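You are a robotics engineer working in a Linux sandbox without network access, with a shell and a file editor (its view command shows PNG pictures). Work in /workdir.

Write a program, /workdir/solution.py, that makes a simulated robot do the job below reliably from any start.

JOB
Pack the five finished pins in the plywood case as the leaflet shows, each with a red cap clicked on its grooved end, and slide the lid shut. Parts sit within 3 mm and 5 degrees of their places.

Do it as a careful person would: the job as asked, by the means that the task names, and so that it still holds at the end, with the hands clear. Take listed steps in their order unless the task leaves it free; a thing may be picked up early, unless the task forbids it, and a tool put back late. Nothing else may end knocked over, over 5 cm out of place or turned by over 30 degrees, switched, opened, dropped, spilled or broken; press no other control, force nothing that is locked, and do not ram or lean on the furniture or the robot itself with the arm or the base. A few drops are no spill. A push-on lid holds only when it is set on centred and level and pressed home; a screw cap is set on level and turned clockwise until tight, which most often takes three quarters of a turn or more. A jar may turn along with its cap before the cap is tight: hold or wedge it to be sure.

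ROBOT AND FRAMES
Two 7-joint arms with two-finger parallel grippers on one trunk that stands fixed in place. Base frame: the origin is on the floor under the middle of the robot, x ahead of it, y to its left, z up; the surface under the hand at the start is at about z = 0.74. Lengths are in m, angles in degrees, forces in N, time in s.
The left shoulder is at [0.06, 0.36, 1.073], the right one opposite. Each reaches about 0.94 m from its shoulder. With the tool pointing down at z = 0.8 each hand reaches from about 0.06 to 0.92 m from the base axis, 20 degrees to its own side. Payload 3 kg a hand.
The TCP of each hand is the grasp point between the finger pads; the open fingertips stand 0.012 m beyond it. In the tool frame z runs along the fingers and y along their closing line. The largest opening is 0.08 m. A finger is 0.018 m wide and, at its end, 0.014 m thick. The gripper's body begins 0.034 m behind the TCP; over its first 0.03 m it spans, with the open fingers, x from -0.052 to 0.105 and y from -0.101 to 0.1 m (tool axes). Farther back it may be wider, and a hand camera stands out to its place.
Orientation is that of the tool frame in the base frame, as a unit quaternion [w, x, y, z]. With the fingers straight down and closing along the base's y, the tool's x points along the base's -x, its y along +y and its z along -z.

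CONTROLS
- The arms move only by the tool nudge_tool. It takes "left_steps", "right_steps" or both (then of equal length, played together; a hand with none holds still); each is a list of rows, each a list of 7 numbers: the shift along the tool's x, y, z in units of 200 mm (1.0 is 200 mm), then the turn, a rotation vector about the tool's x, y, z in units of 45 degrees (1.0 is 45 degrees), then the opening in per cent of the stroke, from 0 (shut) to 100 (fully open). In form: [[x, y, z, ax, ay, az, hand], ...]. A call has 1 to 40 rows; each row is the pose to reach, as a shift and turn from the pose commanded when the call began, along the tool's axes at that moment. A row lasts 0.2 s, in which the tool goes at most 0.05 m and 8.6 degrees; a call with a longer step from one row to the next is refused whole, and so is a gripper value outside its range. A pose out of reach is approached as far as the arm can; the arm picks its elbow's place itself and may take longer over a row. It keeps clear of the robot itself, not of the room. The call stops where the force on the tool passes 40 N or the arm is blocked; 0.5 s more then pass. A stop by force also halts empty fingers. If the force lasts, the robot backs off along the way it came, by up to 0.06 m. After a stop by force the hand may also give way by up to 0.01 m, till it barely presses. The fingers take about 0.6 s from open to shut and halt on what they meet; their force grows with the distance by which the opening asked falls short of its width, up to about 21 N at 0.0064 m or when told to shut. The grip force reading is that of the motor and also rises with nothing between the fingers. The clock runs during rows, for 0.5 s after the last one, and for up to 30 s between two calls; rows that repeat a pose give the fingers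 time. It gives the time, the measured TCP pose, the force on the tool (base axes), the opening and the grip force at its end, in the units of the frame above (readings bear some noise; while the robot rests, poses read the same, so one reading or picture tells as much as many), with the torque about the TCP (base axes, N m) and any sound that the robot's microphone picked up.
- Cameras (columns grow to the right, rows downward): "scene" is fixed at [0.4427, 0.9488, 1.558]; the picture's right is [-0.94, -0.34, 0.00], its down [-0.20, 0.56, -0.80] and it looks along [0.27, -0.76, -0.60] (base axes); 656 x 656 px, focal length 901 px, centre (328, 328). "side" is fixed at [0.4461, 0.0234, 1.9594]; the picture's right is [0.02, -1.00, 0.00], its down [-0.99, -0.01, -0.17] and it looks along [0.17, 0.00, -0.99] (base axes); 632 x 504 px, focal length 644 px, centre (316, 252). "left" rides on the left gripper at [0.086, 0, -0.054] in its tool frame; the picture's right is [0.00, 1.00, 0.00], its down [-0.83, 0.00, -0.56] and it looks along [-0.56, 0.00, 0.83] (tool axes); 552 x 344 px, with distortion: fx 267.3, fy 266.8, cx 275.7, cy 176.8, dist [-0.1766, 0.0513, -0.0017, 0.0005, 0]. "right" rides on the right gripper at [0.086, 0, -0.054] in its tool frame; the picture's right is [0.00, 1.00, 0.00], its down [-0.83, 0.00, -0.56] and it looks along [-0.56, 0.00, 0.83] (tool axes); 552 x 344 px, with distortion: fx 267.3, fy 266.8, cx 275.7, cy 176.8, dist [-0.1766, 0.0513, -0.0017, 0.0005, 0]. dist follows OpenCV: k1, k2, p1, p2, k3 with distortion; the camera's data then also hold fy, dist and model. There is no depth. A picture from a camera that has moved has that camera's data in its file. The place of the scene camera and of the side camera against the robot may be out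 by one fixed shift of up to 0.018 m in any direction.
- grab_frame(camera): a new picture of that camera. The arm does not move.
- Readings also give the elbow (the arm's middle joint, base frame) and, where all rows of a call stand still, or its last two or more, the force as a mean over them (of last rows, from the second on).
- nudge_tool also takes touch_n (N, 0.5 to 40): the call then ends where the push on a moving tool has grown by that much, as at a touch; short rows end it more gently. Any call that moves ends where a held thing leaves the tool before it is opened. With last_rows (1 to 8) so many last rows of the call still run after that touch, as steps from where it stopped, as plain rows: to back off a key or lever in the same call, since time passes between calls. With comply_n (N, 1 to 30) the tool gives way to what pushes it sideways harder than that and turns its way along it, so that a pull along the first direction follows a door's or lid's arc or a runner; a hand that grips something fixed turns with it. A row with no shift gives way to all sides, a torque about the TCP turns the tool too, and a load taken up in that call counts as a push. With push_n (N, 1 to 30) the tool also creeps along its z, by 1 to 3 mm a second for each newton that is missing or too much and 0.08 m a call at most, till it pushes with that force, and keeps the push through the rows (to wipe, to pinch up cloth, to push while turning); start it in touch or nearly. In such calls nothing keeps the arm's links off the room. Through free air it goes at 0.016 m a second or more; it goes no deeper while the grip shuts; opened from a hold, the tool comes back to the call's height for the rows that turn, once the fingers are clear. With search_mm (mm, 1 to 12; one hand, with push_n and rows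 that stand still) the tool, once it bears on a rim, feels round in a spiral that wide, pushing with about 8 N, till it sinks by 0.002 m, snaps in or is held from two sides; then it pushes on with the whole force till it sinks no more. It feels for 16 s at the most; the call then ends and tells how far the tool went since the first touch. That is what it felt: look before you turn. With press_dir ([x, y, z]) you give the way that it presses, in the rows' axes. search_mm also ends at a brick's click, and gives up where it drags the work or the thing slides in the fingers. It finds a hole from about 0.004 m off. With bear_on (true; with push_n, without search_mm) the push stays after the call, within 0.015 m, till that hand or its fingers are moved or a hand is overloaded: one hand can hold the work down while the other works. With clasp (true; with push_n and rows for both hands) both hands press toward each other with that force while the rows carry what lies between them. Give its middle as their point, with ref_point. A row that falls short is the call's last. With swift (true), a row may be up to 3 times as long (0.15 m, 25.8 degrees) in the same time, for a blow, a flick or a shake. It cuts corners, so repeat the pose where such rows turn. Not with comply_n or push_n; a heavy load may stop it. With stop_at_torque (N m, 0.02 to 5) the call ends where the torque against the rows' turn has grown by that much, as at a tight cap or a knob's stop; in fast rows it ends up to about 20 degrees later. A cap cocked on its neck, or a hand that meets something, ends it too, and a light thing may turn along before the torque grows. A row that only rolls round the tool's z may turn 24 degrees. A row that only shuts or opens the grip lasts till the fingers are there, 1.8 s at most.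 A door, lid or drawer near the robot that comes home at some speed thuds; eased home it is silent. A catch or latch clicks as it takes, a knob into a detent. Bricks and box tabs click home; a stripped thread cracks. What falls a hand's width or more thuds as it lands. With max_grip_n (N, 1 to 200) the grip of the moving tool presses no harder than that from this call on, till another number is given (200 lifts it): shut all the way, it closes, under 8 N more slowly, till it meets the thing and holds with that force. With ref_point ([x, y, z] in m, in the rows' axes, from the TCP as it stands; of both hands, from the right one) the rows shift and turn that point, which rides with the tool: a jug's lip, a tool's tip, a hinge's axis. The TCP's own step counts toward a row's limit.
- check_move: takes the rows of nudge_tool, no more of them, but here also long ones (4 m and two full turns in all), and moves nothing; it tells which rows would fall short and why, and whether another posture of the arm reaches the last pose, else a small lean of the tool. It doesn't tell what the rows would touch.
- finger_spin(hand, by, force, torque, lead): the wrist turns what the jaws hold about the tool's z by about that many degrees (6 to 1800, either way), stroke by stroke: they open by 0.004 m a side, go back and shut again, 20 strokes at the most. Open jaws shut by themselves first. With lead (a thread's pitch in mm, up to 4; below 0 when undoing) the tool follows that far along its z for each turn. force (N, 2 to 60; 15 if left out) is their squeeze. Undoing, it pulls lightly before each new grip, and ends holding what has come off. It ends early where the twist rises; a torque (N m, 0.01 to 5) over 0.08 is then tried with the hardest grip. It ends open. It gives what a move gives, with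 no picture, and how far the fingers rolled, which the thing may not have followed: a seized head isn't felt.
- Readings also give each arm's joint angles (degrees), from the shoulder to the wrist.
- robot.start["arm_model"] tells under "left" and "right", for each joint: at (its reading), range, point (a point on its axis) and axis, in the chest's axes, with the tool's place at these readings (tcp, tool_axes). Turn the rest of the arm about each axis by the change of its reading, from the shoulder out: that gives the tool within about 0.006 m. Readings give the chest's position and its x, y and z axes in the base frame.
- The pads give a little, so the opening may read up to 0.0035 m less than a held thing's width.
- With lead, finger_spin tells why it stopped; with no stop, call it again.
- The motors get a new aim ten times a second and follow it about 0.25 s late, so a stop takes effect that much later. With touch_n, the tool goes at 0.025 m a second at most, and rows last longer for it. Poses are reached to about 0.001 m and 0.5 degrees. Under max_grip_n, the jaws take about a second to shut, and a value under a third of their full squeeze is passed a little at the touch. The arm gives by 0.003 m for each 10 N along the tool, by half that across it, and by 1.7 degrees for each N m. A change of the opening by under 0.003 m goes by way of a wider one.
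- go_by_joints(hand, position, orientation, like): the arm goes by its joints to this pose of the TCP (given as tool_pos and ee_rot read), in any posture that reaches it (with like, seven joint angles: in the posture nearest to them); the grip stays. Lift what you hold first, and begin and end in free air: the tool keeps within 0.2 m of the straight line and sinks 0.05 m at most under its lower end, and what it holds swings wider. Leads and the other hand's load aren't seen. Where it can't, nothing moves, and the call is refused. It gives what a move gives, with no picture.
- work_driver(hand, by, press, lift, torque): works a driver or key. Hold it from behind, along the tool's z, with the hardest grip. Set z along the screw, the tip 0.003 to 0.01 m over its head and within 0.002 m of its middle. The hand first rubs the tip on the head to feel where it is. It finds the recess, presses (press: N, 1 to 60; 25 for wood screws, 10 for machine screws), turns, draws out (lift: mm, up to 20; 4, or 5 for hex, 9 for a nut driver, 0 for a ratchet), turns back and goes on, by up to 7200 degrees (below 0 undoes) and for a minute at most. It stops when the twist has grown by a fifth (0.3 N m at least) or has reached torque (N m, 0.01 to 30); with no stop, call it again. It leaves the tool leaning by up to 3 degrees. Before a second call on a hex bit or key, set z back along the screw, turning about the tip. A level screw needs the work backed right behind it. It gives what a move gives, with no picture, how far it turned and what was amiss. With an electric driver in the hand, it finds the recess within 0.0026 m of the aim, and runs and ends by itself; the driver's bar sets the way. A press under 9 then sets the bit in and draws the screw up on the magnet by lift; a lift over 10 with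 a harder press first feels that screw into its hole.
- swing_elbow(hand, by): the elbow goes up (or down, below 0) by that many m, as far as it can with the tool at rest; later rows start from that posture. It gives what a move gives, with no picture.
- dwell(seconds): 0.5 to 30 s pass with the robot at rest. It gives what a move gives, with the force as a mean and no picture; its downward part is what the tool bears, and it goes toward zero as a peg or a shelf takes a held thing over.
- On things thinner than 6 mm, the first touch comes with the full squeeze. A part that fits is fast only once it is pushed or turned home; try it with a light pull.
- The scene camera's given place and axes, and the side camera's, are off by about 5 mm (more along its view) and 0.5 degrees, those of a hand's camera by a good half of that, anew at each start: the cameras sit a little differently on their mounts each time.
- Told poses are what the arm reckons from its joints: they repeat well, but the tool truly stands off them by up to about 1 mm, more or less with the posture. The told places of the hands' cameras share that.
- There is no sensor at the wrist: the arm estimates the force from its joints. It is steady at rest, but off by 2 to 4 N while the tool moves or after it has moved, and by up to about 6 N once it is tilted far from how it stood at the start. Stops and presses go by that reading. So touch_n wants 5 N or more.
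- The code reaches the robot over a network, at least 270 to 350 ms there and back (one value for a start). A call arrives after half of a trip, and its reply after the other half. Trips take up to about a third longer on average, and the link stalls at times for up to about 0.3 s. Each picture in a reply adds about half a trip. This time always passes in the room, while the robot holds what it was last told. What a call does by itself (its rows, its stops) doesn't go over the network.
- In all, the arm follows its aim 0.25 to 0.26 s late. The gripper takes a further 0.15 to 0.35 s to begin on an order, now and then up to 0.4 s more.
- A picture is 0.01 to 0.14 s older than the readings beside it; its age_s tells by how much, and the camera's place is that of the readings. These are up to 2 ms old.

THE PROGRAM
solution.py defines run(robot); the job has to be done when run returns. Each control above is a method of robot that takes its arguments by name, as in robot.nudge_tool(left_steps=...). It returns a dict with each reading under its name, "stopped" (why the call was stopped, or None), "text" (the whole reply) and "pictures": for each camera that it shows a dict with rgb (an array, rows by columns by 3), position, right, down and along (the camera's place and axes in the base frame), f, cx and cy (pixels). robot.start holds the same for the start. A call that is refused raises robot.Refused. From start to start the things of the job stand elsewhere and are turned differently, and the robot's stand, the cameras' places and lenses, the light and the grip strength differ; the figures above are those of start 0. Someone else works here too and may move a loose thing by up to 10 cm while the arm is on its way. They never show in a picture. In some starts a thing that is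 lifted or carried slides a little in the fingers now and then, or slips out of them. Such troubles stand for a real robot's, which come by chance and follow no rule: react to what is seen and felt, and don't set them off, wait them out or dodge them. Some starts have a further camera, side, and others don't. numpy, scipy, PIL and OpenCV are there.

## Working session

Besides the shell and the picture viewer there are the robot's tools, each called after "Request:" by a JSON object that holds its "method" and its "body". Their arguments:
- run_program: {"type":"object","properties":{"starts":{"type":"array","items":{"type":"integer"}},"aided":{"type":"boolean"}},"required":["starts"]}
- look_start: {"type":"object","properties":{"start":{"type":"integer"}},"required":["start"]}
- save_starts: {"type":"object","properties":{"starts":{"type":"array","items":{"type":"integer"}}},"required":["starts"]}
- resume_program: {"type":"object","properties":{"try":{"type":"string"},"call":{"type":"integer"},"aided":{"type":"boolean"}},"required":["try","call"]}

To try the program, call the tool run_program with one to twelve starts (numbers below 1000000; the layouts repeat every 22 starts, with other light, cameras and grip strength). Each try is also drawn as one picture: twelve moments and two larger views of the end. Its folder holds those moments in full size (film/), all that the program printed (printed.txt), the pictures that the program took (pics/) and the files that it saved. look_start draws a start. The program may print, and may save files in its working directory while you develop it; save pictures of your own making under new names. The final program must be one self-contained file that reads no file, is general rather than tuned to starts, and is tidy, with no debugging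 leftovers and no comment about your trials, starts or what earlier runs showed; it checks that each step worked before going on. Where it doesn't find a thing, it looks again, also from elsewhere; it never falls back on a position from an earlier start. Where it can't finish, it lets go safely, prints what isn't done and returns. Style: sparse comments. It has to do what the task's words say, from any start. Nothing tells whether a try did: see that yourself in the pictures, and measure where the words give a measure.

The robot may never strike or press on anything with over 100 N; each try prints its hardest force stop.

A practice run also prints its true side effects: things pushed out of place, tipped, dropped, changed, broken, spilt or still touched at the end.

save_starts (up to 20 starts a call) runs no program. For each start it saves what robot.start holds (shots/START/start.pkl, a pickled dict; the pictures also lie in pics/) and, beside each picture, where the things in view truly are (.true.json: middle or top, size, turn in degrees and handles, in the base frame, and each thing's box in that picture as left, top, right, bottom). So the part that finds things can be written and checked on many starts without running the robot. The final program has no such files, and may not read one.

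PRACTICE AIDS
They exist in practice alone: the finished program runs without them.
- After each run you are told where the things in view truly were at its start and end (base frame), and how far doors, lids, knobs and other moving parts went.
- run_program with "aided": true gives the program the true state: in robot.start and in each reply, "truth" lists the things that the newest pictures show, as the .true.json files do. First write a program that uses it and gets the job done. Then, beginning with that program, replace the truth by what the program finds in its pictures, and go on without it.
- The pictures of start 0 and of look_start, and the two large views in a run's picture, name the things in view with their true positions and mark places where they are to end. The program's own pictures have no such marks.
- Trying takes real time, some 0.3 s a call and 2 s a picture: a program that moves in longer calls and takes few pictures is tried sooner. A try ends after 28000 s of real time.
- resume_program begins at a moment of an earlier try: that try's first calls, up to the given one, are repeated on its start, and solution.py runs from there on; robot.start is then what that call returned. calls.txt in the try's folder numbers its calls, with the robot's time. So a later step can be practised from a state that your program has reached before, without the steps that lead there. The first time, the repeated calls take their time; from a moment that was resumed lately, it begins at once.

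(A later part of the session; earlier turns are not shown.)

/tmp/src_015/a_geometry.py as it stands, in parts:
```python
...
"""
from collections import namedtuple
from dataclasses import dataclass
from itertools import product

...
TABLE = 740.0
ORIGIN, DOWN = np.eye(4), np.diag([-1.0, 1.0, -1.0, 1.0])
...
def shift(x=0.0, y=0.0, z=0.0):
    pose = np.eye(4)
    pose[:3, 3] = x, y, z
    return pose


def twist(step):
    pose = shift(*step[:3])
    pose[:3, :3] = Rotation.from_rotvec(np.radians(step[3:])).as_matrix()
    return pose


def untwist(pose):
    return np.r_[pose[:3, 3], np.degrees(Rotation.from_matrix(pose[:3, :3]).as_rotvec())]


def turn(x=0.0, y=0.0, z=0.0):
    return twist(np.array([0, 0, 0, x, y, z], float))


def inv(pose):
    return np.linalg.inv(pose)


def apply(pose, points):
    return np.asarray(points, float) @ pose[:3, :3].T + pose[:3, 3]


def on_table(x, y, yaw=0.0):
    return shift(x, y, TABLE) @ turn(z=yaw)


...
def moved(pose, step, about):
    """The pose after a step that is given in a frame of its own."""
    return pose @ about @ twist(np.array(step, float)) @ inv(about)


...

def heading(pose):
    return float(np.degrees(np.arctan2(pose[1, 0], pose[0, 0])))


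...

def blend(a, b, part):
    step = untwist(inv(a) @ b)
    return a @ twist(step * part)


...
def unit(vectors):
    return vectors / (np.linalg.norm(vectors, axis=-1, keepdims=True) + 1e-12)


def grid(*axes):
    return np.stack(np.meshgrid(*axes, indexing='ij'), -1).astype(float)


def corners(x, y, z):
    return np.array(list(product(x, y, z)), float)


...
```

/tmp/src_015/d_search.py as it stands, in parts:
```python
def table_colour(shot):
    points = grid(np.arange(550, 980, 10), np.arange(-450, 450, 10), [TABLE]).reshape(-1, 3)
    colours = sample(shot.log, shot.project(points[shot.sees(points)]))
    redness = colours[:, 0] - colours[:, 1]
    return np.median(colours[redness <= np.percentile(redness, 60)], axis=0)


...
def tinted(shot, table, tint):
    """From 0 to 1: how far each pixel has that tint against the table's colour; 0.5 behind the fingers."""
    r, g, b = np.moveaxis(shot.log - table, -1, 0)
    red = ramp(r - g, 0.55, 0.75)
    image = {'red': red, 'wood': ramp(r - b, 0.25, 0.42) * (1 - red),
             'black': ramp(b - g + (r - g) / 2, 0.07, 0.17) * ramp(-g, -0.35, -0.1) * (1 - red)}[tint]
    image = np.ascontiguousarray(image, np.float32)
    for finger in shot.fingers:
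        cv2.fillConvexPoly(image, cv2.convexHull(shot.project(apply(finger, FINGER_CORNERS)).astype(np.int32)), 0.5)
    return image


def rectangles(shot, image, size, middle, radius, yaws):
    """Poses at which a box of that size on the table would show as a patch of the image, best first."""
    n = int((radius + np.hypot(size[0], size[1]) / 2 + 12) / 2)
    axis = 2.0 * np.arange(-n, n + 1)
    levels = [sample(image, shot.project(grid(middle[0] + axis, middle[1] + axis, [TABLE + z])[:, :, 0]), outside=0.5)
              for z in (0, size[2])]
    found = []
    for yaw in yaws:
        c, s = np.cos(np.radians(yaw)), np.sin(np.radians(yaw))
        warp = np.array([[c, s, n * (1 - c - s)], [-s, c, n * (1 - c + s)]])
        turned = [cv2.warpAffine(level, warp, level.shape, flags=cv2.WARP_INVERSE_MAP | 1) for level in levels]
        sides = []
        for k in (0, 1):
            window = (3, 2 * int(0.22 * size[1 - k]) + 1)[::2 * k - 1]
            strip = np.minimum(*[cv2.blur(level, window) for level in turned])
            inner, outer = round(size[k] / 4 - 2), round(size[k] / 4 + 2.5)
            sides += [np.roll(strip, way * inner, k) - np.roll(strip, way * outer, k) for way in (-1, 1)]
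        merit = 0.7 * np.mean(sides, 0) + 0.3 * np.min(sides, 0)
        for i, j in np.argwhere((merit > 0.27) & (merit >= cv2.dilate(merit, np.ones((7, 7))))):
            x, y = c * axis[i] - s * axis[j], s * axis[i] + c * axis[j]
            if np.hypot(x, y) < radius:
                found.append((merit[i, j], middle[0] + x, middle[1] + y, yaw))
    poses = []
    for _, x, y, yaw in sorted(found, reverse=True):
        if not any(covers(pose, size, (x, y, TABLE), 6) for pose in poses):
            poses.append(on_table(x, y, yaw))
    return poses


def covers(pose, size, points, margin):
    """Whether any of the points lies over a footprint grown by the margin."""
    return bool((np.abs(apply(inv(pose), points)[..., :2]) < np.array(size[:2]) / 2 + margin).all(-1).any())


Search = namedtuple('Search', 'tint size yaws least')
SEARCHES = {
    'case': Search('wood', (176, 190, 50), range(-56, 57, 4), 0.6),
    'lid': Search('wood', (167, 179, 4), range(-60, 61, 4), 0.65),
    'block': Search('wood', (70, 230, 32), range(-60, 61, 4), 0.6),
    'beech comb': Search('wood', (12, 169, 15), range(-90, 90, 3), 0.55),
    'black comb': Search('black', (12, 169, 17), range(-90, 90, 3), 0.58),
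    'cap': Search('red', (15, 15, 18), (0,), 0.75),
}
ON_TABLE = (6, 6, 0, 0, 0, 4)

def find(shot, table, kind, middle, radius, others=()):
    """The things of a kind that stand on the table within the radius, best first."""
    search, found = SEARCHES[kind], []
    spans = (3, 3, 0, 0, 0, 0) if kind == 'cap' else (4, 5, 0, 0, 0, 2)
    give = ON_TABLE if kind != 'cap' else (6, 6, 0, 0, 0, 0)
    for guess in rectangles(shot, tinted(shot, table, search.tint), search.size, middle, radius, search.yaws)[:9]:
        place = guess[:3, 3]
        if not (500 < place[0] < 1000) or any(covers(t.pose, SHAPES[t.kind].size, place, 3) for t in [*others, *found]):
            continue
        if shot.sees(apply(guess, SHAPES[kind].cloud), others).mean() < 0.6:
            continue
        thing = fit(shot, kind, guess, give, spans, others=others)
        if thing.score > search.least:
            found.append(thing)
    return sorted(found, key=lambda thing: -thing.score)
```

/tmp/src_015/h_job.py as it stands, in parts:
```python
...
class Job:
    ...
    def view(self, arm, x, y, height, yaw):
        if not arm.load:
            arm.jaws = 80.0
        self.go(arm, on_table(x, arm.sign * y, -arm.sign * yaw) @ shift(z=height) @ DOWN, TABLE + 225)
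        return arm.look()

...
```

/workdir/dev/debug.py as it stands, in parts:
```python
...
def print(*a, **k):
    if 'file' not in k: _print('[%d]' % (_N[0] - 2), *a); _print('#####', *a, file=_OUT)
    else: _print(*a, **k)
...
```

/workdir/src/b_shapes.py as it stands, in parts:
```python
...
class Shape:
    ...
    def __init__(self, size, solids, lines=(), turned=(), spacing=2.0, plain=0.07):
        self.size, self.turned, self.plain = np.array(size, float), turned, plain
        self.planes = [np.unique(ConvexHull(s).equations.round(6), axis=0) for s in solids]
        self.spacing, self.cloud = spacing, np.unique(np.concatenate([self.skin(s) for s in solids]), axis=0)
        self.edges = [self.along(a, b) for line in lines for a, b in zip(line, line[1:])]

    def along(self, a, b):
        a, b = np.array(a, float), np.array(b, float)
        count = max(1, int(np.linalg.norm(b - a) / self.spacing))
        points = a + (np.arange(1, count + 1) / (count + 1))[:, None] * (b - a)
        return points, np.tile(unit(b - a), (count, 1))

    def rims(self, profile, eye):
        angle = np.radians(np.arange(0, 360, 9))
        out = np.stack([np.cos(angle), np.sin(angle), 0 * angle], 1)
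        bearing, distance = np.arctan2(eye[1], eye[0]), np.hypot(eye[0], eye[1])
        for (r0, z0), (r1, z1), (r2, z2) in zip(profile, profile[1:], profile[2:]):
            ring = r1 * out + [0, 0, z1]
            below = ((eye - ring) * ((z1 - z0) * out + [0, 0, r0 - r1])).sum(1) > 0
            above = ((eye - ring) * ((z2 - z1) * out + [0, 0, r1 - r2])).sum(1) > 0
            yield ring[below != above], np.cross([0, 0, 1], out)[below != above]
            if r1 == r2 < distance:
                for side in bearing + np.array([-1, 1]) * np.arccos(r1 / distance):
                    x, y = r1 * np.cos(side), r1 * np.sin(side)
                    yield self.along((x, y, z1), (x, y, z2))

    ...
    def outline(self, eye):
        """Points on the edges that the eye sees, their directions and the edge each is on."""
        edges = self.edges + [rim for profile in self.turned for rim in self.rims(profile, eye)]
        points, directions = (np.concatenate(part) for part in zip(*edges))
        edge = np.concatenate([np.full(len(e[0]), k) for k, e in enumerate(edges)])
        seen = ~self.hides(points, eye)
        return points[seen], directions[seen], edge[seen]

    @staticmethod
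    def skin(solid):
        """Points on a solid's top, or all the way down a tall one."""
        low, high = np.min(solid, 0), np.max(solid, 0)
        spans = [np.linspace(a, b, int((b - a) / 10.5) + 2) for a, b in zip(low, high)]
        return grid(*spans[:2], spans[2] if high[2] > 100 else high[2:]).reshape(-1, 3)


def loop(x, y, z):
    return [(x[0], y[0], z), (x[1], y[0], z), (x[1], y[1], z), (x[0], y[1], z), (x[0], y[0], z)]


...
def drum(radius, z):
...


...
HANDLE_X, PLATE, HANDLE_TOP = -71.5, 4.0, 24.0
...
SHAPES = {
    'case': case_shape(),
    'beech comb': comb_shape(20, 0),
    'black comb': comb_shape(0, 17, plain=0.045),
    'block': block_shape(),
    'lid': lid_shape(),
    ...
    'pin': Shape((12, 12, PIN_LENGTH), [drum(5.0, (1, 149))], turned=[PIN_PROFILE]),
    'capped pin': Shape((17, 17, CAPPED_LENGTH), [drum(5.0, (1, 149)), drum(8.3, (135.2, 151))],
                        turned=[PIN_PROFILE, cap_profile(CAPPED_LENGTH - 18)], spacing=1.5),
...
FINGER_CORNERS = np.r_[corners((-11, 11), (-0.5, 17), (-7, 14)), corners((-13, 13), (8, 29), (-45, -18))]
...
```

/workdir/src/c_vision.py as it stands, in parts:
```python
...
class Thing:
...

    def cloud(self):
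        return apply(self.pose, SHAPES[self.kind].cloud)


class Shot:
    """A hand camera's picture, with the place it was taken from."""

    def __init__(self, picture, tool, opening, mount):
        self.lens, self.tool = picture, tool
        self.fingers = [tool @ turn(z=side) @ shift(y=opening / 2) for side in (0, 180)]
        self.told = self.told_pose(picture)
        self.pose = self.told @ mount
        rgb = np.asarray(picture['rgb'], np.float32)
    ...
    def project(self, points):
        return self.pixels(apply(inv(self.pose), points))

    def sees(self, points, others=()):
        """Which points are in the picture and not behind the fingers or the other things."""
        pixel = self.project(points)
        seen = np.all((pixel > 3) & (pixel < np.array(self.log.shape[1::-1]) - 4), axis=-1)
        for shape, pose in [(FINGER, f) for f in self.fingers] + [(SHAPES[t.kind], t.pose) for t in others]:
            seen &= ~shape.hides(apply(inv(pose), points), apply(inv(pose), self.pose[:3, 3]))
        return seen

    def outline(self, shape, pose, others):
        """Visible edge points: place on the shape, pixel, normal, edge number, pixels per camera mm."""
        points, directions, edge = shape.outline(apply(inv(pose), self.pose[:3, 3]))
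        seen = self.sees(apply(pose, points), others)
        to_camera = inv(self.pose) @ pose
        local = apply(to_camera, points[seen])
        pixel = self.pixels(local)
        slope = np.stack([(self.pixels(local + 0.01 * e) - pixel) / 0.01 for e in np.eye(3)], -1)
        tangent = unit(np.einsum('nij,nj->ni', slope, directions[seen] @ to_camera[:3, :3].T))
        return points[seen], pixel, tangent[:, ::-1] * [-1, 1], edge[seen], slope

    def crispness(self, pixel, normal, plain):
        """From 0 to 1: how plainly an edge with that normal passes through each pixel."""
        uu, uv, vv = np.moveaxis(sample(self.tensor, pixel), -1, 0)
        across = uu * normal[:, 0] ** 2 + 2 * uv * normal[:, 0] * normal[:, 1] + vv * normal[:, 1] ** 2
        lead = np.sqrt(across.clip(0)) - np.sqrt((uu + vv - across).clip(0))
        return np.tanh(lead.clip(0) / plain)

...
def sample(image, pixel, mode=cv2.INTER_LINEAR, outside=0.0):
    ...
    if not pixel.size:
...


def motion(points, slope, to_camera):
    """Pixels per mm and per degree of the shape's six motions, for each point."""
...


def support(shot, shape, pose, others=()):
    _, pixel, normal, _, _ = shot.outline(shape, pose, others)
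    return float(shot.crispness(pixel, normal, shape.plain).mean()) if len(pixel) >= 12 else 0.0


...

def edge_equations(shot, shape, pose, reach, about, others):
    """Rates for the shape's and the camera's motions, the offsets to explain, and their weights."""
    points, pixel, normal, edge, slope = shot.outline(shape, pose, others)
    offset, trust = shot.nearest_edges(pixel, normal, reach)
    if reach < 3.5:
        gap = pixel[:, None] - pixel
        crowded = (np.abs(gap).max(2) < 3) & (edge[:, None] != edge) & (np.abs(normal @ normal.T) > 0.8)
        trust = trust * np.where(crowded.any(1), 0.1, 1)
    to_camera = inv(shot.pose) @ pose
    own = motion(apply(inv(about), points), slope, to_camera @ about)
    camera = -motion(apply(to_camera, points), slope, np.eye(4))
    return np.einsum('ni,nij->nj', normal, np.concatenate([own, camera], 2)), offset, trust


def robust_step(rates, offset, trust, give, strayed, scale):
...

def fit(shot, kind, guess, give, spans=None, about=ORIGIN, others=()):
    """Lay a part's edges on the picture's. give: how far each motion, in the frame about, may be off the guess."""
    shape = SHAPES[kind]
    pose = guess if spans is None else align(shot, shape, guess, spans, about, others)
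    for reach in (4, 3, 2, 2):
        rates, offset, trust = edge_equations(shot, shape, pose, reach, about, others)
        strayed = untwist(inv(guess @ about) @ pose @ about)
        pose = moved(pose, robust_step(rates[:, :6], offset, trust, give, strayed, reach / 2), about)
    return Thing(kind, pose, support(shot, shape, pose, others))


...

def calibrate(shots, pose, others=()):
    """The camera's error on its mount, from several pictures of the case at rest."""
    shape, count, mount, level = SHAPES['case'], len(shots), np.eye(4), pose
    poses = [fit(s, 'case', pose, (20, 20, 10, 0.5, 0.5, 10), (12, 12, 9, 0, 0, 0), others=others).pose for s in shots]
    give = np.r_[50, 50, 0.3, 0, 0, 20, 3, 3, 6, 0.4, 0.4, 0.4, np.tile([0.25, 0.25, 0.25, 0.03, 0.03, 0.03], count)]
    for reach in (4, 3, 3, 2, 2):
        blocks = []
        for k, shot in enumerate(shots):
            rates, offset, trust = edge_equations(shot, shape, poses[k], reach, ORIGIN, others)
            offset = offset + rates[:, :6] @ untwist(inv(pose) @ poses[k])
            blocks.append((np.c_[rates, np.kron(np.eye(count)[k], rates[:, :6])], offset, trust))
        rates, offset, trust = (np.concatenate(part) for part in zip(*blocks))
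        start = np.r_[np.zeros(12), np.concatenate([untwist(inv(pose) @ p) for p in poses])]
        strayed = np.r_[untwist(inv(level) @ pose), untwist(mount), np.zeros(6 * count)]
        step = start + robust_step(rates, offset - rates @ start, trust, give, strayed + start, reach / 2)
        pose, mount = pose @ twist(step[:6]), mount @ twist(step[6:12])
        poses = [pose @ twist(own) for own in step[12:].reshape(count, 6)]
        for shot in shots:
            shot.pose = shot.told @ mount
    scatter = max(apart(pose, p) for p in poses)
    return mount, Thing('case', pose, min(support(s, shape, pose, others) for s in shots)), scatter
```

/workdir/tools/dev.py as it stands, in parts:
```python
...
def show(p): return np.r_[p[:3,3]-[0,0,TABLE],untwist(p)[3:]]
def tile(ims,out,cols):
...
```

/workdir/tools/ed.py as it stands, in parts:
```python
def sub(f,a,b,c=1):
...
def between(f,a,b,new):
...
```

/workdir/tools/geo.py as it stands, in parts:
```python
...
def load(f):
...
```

```bash
cd /workdir && ./py - <<'EOF'
from ed import *
# ---------------- geometry
between('src/a_geometry.py','def twist(step)','def untwist','''def twist(step):
    """A shift and a rotation vector as a pose, or rows of them as a stack of poses."""
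    step = np.asarray(step, float)
    pose = np.tile(np.eye(4), step.shape[:-1] + (1, 1))
    pose[..., :3, 3], pose[..., :3, :3] = step[..., :3], Rotation.from_rotvec(np.radians(step[..., 3:])).as_matrix()
    return pose


''')
sub('src/a_geometry.py',"twist(np.array([0, 0, 0, x, y, z], float))","twist((0, 0, 0, x, y, z))")
sub('src/a_geometry.py',"twist(np.array(step, float)) @ inv(about)","twist(step) @ inv(about)")
sub('src/a_geometry.py',"    return np.asarray(points, float) @ pose[:3, :3].T + pose[:3, 3]\n","""    origin = pose[:3, 3] if pose.ndim == 2 else pose[:, None, :3, 3]
    return np.asarray(points, float) @ np.swapaxes(pose[..., :3, :3], -1, -2) + origin
""")
sub('src/a_geometry.py',"def heading(pose):",'''def spanning(start, end):
    """The frame midway between two points, with y along them and z upward."""
    y, pose = unit(end - start), shift(*(start + end) / 2)
    x = unit(np.cross(y, [0, 0, 1]))
    pose[:3, :3] = np.c_[x, y, np.cross(x, y)]
    return pose


def bearing(vector):
    return float(np.degrees(np.arctan2(vector[1], vector[0])))


def heading(pose):''')
sub('src/a_geometry.py',"    return float(np.degrees(np.arctan2(pose[1, 0], pose[0, 0])))","    return bearing(pose[:, 0])")
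sub('src/a_geometry.py',"def blend(a, b, part):\n    step = untwist(inv(a) @ b)\n    return a @ twist(step * part)",'''def gaps(a, b):
    """The distance and the angle between two poses."""
    return np.linalg.norm(untwist(inv(a) @ b).reshape(2, 3), axis=1)


def blend(a, b, part):
    return a @ twist(untwist(inv(a) @ b) * part)''')
# ---------------- shapes
sub('src/b_shapes.py',"""        self.edges = [self.along(a, b) for line in lines for a, b in zip(line, line[1:])]
""","""        self.edges = [self.along(a, b) for line in lines for a, b in zip(line, line[1:])]
        self.middle = shift(z=size[2] / 2)
""")
sub('src/b_shapes.py',"bearing, distance = np.arctan2","facing, distance = np.arctan2")
sub('src/b_shapes.py',"for side in bearing +","for side in facing +")
between('src/b_shapes.py','    @staticmethod\n    def skin','def loop','''    def wire(self, count=72):
        """Some edge points and their directions: of all edges, or of a turned shape as seen along x."""
        edges = self.outline(np.array([200, 0, self.size[2] / 2]))[:2] if self.turned else map(np.concatenate, zip(*self.edges))
        return [part[np.linspace(0, len(part) - 1, count).astype(int)] for part in edges]

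    def skin(self, solid):
        """Points on a solid's top, or all over it if the shape is slim enough to fall over."""
        spans = [np.linspace(a, b, int((b - a) / 10.5) + 2) for a, b in zip(np.min(solid, 0), np.max(solid, 0))]
        return grid(*spans[:2], spans[2] if self.size[0] < 20 else spans[2][-1:]).reshape(-1, 3)


''')
# ---------------- vision
between('src/c_vision.py','    def cloud(self):','class Shot','''    @property
    def shape(self):
        return SHAPES[self.kind]

    def cloud(self):
        return apply(self.pose, self.shape.cloud)

    def middle(self):
        return self.pose @ self.shape.middle

    def stands(self):
        return self.pose[2, 2] > 0.995 and abs(self.pose[2, 3] - TABLE) < 0.1


''')
sub('src/c_vision.py',"[(SHAPES[t.kind], t.pose) for t in others]","[(t.shape, t.pose) for t in others]")
sub('src/c_vision.py',"""        across = uu * normal[:, 0] ** 2 + 2 * uv * normal[:, 0] * normal[:, 1] + vv * normal[:, 1] ** 2
""","""        across = uu * normal[..., 0] ** 2 + 2 * uv * normal[..., 0] * normal[..., 1] + vv * normal[..., 1] ** 2
""")
between('src/c_vision.py','def support(','def edge_equations','''def support(shots, shape, pose, others=()):
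    """From 0 to 1: how much of a shape's outline the pictures show."""
    values = np.concatenate([shot.crispness(*shot.outline(shape, pose, others)[1:3], shape.plain) for shot in shots])
    return float(values.mean()) if len(values) >= 12 else 0.0


def align(shots, shape, pose, spans, about, others):
    """The best pose on a lattice that spans so far along each of the shape's motions."""
    views = []
    for shot in shots:
        points, pixel, normal, _, slope = shot.outline(shape, pose, others)
        if len(points) >= 12:
            pick = np.linspace(0, len(points) - 1, min(len(points), 160 // len(shots))).astype(int)
            rate = motion(apply(inv(about), points[pick]), slope[pick], inv(shot.pose) @ pose @ about)
            views.append((shot, pixel[pick], normal[pick], rate))
    if not views:
        return pose
    speed = np.percentile(np.linalg.norm(np.concatenate([view[3] for view in views]), axis=1), 85, axis=0)
    halves = np.array(spans) * speed / 1.5
    while np.prod(2 * np.ceil(halves) + 1) > 9000:
        halves *= 0.9
    steps = grid(*[np.linspace(-s, s, 2 * int(n) + 1) for s, n in zip(spans, np.ceil(halves))]).reshape(-1, 6)
    merit = np.mean([shot.crispness(pixel + (steps @ rate.reshape(-1, 6).T).reshape(len(steps), -1, 2), normal, shape.plain).mean(1)
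                     for shot, pixel, normal, rate in views], axis=0)
    merit -= 0.02 * ((steps / (np.array(spans) + 1e-9)) ** 2).sum(1)
    return moved(pose, steps[merit.argmax()], about)


''')
between('src/c_vision.py','def fit(shot,','def calibrate','''def fit(shots, kind, guess, give, spans=None, about=ORIGIN, others=()):
    """Lay a part's edges on the pictures'. give: how far each motion, in the frame about, may be off the guess."""
    shape = SHAPES[kind]
    pose = guess if spans is None else align(shots, shape, guess, spans, about, others)
    for reach in (4, 3, 2, 2):
        rates, offset, trust = map(np.concatenate, zip(*[edge_equations(s, shape, pose, reach, about, others) for s in shots]))
        strayed = untwist(inv(guess @ about) @ pose @ about)
        pose = moved(pose, robust_step(rates[:, :6], offset, trust, give, strayed, reach / 2), about)
    return Thing(kind, pose, support(shots, shape, pose, others))


def refit(shot, thing, slack, others):
    """A thing that may have slid or turned a little on what it lies on."""
    lengthwise = {'beech comb': 1, 'black comb': 1, 'capped pin': 2}.get(thing.kind)
    slides = [np.eye(3)[lengthwise] * by for by in (0, -10, 10, -20, 20)] if lengthwise else [np.zeros(3)]
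    about, turns = inv(thing.pose) @ shift(*thing.middle()[:3, 3]), thing.kind != 'cap' or not thing.stands()
    seen = [fit([shot], thing.kind, thing.pose @ shift(*slide), (6, 6, 0, 0, 0, 4 * turns),
                (slack, slack, 0, 0, 0, turns * slack / 2), about, others) for slide in slides]
    return max(seen, key=lambda found: found.score)


# Where to begin looking for a held part: slid along the pads, sunk, and swung about the closing line.
SLIPS = {'capped pin': (range(-24, 25, 6), [0], (0, -8, 8)), 'cap': ([0], (0, 4, 8), [0]), 'black comb': ([0], [0], (0, -6, 6)),
         'beech comb': ((-12, -6, 0, 6, 12), (0, 5), (0, -8, 8)), 'lid': ((-12, -6, 0, 6, 12), (0, 5), (0, -8, 8))}


def fit_held(shot, kind, grip):
    """A held part, and how far it has slid, sunk and swung in the fingers."""
    about, tries = inv(grip) @ shift(z=4), []
    give = (1.5, 0.6, 1.5, 1, 1, 0.5) if kind == 'cap' else (3, 0.6, 1.5, 1, 4, 0.5)
    for x, z, swing in product(*SLIPS[kind]):
        guess = moved(shot.tool @ grip, (x, 0, z, 0, swing, 0), about)
        seen = fit([shot], kind, guess, give, (give[0], 0.6, 2.5, 0, give[4], 0), about)
        tries.append((seen, np.abs(untwist(inv(shot.tool @ grip @ about) @ seen.pose @ about)[::2])))
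    return max(tries, key=lambda pair: pair[0].score - pair[1] @ [1 / 600, 1 / 150, 1 / 400])


''')
sub('src/c_vision.py',"poses = [fit(s, 'case'","poses = [fit([s], 'case'")
sub('src/c_vision.py',"min(support(s, shape, pose, others) for s in shots)","min(support([s], shape, pose, others) for s in shots)")
# ---------------- search
sub('src/d_search.py',"thing = fit(shot, kind,","thing = fit([shot], kind,")
sub('src/d_search.py',"covers(t.pose, SHAPES[t.kind].size, place, 3)","covers(t.pose, t.shape.size, place, 3)")
sub('src/d_search.py',"""    'cap': Search('red', (15, 15, 18), (0,), 0.75),
""","""    'cap': Search('red', (15, 15, 18), (0,), 0.75),
    'capped pin': Search('red', None, None, 0.55),
""")
sub('src/d_search.py',"def table_colour(shot):","# ---------------------------------------------------------------- finding things that stand on the table\n\ndef table_colour(shot):")
EOF
cat > src/d_stray.py <<'EOF'
# ---------------------------------------------------------------- finding things that have fallen

# Frames on each part's long edges, the rolls about them to try, and points that have the part's tint.
Stray = namedtuple('Stray', 'edges rolls probes')
STRAYS = {
    'cap': Stray((), (), [(0, 0, 9)]),
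    'capped pin': Stray([shift(6, 0, 76) @ turn(x=way) for way in (90, -90)], range(0, 360, 30), [(0, 0, 140), (0, 0, 148)]),
    'lid': Stray([turn(z=side) @ shift(89.5 if side % 180 else 83.5, 0, PLATE) @ turn(z=way)
                  for side in (0, 90, 180, 270) for way in (0, 180)], range(-30, 31, 2), corners((-60, 60), (-60, 60), [PLATE])),
    **{kind: Stray([shift(x, 0, z) for x in (-6, 6) for z in (0, SHAPES[kind].size[2])], range(0, 360, 15),
                   corners([0], (-76, -48, -16, 16, 48, 76), [9])) for kind in ('beech comb', 'black comb')},
}


class Clues:
    """What a picture shows near a place, apart from the things that are known."""

    def __init__(self, shot, table, kind, place, known):
        self.eye, self.shape, self.probes = shot.pose[:3, 3], SHAPES[kind], STRAYS[kind].probes
        free = np.ones(shot.log.shape[:2], np.float32)
        for thing in known:
            _, pixel, normal, _, _ = shot.outline(thing.shape, thing.pose, ())
            strokes = pixel[:, None] + [[-3], [3]] * (normal[:, ::-1] * [-1, 1])[:, None]
            cv2.polylines(free, strokes.round().astype(np.int32), False, 0, 3)
            if thing.shape.size[0] < 20 and len(pixel):
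                cv2.fillConvexPoly(free, cv2.convexHull(pixel.round().astype(np.int32)), 0)
        shot.cover_fingers(free, 0)
        self.shot = copy(shot)
        self.shot.tensor = cv2.GaussianBlur(shot.tensor * free[..., None], (0, 0), 0.7)
        self.tint = tinted(shot, table, SEARCHES[kind].tint)
        self.plane = grid(*[place[k] + np.arange(-220, 221) for k in (0, 1)], [place[2]])[:, :, 0]
        self.log, self.free, self.blobs = (sample(image, shot.project(self.plane)) for image in (shot.log, free, free * self.tint))

    def lifted(self, points, heights):
        """Where the rays through points pass the heights."""
        return self.eye + (points - self.eye) * ((heights - self.eye[2]) / (points[..., 2] - self.eye[2]))[..., None]

    def long_edges(self):
        edges = cv2.Canny((60 * (self.log - 2)).clip(0, 255).astype(np.uint8), 10, 24) * (self.free > 0.99)
        lines = cv2.HoughLinesP(edges, 1, np.pi / 360, 30, minLineLength=50, maxLineGap=18)
        ends = [self.plane[[a, b], [c, d]] for c, a, d, b in (() if lines is None else lines[:, 0])]
        return sorted(ends, key=lambda pair: -np.linalg.norm(pair[1] - pair[0]))[:30]

    def spots(self):
        _, _, stats, centres = cv2.connectedComponentsWithStats((self.blobs > 0.7).astype(np.uint8))
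        return [self.plane[round(row), round(column)] for (column, row), area in zip(centres, stats[:, 4]) if 60 < area < 1500]

    def shows(self, points, ahead):
        """How plainly edges run from the points toward those ahead, as a mean along each row."""
        pixel = self.shot.project(points)
        normal = unit(self.shot.project(ahead) - pixel)[..., ::-1] * [-1, 1]
        return self.shot.crispness(pixel, normal, self.shape.plain).mean(-1)

    def rate(self, poses):
        tint = sample(self.tint, self.shot.project(apply(poses, self.probes))).mean(-1)
        if self.shape.turned:
            x, y, _ = apply(inv(poses), [self.eye])[:, 0].T
            poses = poses @ twist(np.degrees(np.arctan2(y, x))[:, None] * np.eye(6)[5])
        points, directions = self.shape.wire()
        return self.shows(apply(poses, points), apply(poses, points + 0.1 * directions)) * (0.3 + 0.7 * tint)


def edges_in_space(clues, heights):
    """The ends of long edges that several pictures agree on, best first."""
    pairs, parts, found = grid(heights, heights).reshape(-1, 2), np.linspace(0, 1, 14)[:, None], []
    for clue in clues:
        for ends in clue.long_edges():
            lines = clue.lifted(ends, pairs)
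            points = lines[:, :1] + parts * (lines[:, 1:] - lines[:, :1])
            merit = sum(other.shows(points[:, :-1], points[:, 1:]) for other in clues if other is not clue)
            merit *= np.linalg.norm(ends[1] - ends[0]).clip(0, 150) ** 0.5
            for _ in range(2):
                best = merit.argmax()
                found.append((merit[best], lines[best]))
                merit = merit * (np.abs(pairs - pairs[best]).max(1) > 9)
    return [line for _, line in sorted(found, key=lambda pair: -pair[0])[:20]]


def likely_poses(clues, kind, place):
    """Stacks of poses, each of which would account for one edge or one spot of colour."""
    heights, stray = place[2] + np.arange(-30, 55, 2.5), STRAYS[kind]
    if kind == 'cap':
        lying = np.array([ORIGIN] + [turn(z=yaw) @ turn(y=90) for yaw in range(0, 180, 15)]) @ shift(z=-9)
        for clue in clues:
            for spot in clue.spots():
                yield np.concatenate([shift(*centre) @ lying for centre in clue.lifted(spot, heights)])
        return
    for start, end in edges_in_space(clues, heights):
        slack = max(0, 85 - np.linalg.norm(end - start) / 2) + 10
        steps = grid([0], np.arange(-slack, slack, 4), [0], [0], stray.rolls, [0]).reshape(-1, 6)
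        yield np.concatenate([spanning(start, end) @ twist(steps) @ inv(edge) for edge in stray.edges])


def hollowness(shots, pose, others):
    """How much darker a cap's upper end is in its middle than at its rim, in the picture that faces it most."""
    top = pose @ shift(z=18)
    facing = [apply(inv(top), shot.pose[:3, 3]) for shot in shots]
    shot, eye = max(zip(shots, facing), key=lambda pair: unit(pair[1])[2] * pair[0].sees(top[None, :3, 3], others)[0])
    rim, middle = (sample(shot.log, shot.project(apply(top, drum(radius, [0]))))[:, 0].mean() for radius in (7, 2.5))
    return (rim - middle - 0.15) * max(0.0, unit(eye)[2])


def squared(kind, pose):
    """The pose that looks the same and that plans expect; exactly on the table if the part stands there."""
    if SHAPES[kind].turned:
        pose = pose @ turn(z=bearing(pose[2]) if abs(pose[2, 2]) < 0.9 else -heading(pose))
    elif kind != 'lid' and pose[1, 1] < 0:
        pose = pose @ turn(z=180)
    level = pose[2, 2] > (0.9 if kind == 'cap' else 0.99) and abs(pose[2, 3] - TABLE) < 3
    return on_table(*pose[:2, 3], heading(pose)) if level else pose


def find_stray(shots, table, kind, place, known):
    """A part that lies anyhow near a place, from several pictures; None if it is not there."""
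    clues, shape, guesses = [Clues(shot, table, kind, place, known) for shot in shots], SHAPES[kind], []
    for poses in likely_poses(clues, kind, place):
        poses = poses[apply(poses, shape.wire()[0])[..., 2].min(1) > TABLE - 6]
        if len(poses):
            merit = np.mean([clue.rate(poses) for clue in clues], axis=0)
            guesses += [(merit[k], poses[k]) for k in np.argsort(-merit)[:3]]
    found = []
    for _, guess in sorted(guesses, key=lambda pair: -pair[0])[:14]:
        swing = 20 if kind == 'cap' else 4
        thing = fit(shots, kind, guess, (4, 4, 4, swing, 12, 0 if shape.turned else 4), (2, 2, 2, 0, 0, 0), shape.middle, known)
        novel = np.mean([clue.rate(thing.pose[None])[0] for clue in clues])
        if thing.score > SEARCHES[kind].least and novel > 0.2 and thing.cloud()[:, 2].min() > TABLE - 4:
            found.append((thing.score + novel, thing))
    if not found:
        return None
    thing = max(found, key=lambda pair: pair[0])[1]
    if kind == 'cap':
        flipped = moved(thing.pose, (0, 0, 0, 180, 0, 0), shape.middle)
        thing.pose = min((thing.pose, flipped), key=lambda pose: hollowness(shots, pose, known))
    return Thing(kind, squared(kind, thing.pose), thing.score)


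EOF
./py - <<'EOF'
from ed import *
sub('src/a_geometry.py',"from collections import namedtuple\n","from collections import namedtuple\nfrom copy import copy\n")
between('src/d_search.py',"    image = np.ascontiguousarray","def rectangles","    return shot.cover_fingers(np.ascontiguousarray(image, np.float32), 0.5)\n\n\n")
sub('src/c_vision.py',"    def outline(self, shape, pose, others):",'''    def cover_fingers(self, image, value):
        for finger in self.fingers:
            cv2.fillConvexPoly(image, cv2.convexHull(self.project(apply(finger, FINGER_CORNERS)).astype(np.int32)), value)
        return image

    def outline(self, shape, pose, others):''')
EOF
tail -c 200 src/d_search.py | cat -A | tail -4; tail -c 100 src/c_vision.py | cat -A | tail -3; python3 - <<'EOF'
import json,glob
t=json.load(open('/workdir/shots/0/pics/000_scene.true.json')) if glob.glob('/workdir/shots/0/pics/000_scene.true.json') else None
print(glob.glob('/workdir/shots/0/*')[:5], (t if not isinstance(t,(list,dict)) else (list(t.keys()) if isinstance(t,dict) else {tuple(o.keys()) for o in t})))
EOF
ls runs/015_start2 runs/015_start2/film | head -30
```

```text
            found.append(thing)$
    return sorted(found, key=lambda thing: -thing.score)$
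$
$
return mount, Thing('case', pose, min(support([s], shape, pose, others) for s in shots)), scatter$
$
$
['/workdir/shots/0/start.pkl', '/workdir/shots/0/pics'] ['time_s', 'things']
runs/015_start2:
calls.txt
film
film.png
log.pkl
pics
printed.txt
solution.py
trace.txt

runs/015_start2/film:
00_0s.png
01_25s.png
02_64s.png
03_94s.png
04_122s.png
05_158s.png
06_231s.png
07_288s.png
08_360s.png
09_450s.png
10_621s.png
11_698s.png
```

```bash
cd /workdir && ls -la . src tools dev && wc -l src/*
```

```text
.:
total 120
drwxr-xr-x 11 agent agent  4096 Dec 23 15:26 .
drwxr-xr-x 22 root  root   4096 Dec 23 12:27 ..
drwxr-xr-x  2 agent agent  4096 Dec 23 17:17 __pycache__
drwxr-xr-x  2 agent agent  4096 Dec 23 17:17 dev
drwxr-xr-x  2 agent agent  4096 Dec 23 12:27 pics
-rwxr-xr-x  1 agent agent   109 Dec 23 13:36 py
drwxr-xr-x 33 agent agent  4096 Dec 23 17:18 runs
drwxr-xr-x 42 agent agent  4096 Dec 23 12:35 shots
-rw-r--r--  1 agent agent 64330 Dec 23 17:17 solution.py
drwxr-xr-x  2 agent agent  4096 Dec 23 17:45 src
drwxr-xr-x  3 agent agent  4096 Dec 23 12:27 start0
drwxr-xr-x  2 agent agent  4096 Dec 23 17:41 tools
drwxr-xr-x  2 agent agent  4096 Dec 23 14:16 view

dev:
total 36
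drwxr-xr-x  2 agent agent 4096 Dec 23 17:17 .
drwxr-xr-x 11 agent agent 4096 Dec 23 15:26 ..
-rw-r--r--  1 agent agent 1987 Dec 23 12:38 base0.py
-rw-r--r--  1 agent agent 3037 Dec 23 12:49 base1.py
-rw-r--r--  1 agent agent 3158 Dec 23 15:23 debug.py
-rw-r--r--  1 agent agent 1513 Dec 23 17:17 x_ins.py
-rw-r--r--  1 agent agent  794 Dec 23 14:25 x_reach.py
-rw-r--r--  1 agent agent  280 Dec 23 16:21 x_side.py
-rw-r--r--  1 agent agent  537 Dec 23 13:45 x_survey.py

src:
total 92
drwxr-xr-x  2 agent agent  4096 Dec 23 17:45 .
drwxr-xr-x 11 agent agent  4096 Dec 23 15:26 ..
-rw-r--r--  1 agent agent  3628 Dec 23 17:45 a_geometry.py
-rw-r--r--  1 agent agent  6935 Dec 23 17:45 b_shapes.py
-rw-r--r--  1 agent agent 12325 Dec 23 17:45 c_vision.py
-rw-r--r--  1 agent agent  4302 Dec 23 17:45 d_search.py
-rw-r--r--  1 agent agent  7841 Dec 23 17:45 d_stray.py
-rw-r--r--  1 agent agent  8799 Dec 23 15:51 e_arm.py
-rw-r--r--  1 agent agent  2926 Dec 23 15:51 f_bench.py
-rw-r--r--  1 agent agent  7820 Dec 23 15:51 g_plans.py
-rw-r--r--  1 agent agent 15807 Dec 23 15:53 h_job.py

tools:
total 68
drwxr-xr-x  2 agent agent 4096 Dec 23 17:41 .
drwxr-xr-x 11 agent agent 4096 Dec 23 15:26 ..
-rwxr-xr-x  1 agent agent  245 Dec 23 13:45 build.sh
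-rw-r--r--  1 agent agent 3052 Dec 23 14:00 dev.py
-rw-r--r--  1 agent agent  261 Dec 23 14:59 ed.py
-rw-r--r--  1 agent agent 6310 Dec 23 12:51 fit0.py
-rw-r--r--  1 agent agent 1445 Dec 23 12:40 geo.py
-rw-r--r--  1 agent agent 1382 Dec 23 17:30 held_test.py
-rw-r--r--  1 agent agent 1414 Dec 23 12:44 kin.py
-rw-r--r--  1 agent agent 1312 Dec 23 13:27 layouts.py
-rw-r--r--  1 agent agent  804 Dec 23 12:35 montage.py
-rw-r--r--  1 agent agent 2845 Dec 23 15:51 plan_test.py
-rw-r--r--  1 agent agent  455 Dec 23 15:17 see.py
-rw-r--r--  1 agent agent  794 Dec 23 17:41 stats.py
-rwxr-xr-x  1 agent agent  249 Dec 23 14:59 tr.sh
-rw-r--r--  1 agent agent  637 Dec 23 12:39 zoom.py
  131 src/a_geometry.py
  133 src/b_shapes.py
  230 src/c_vision.py
   86 src/d_search.py
  136 src/d_stray.py
  182 src/e_arm.py
   61 src/f_bench.py
  152 src/g_plans.py
  347 src/h_job.py
 1458 total
```

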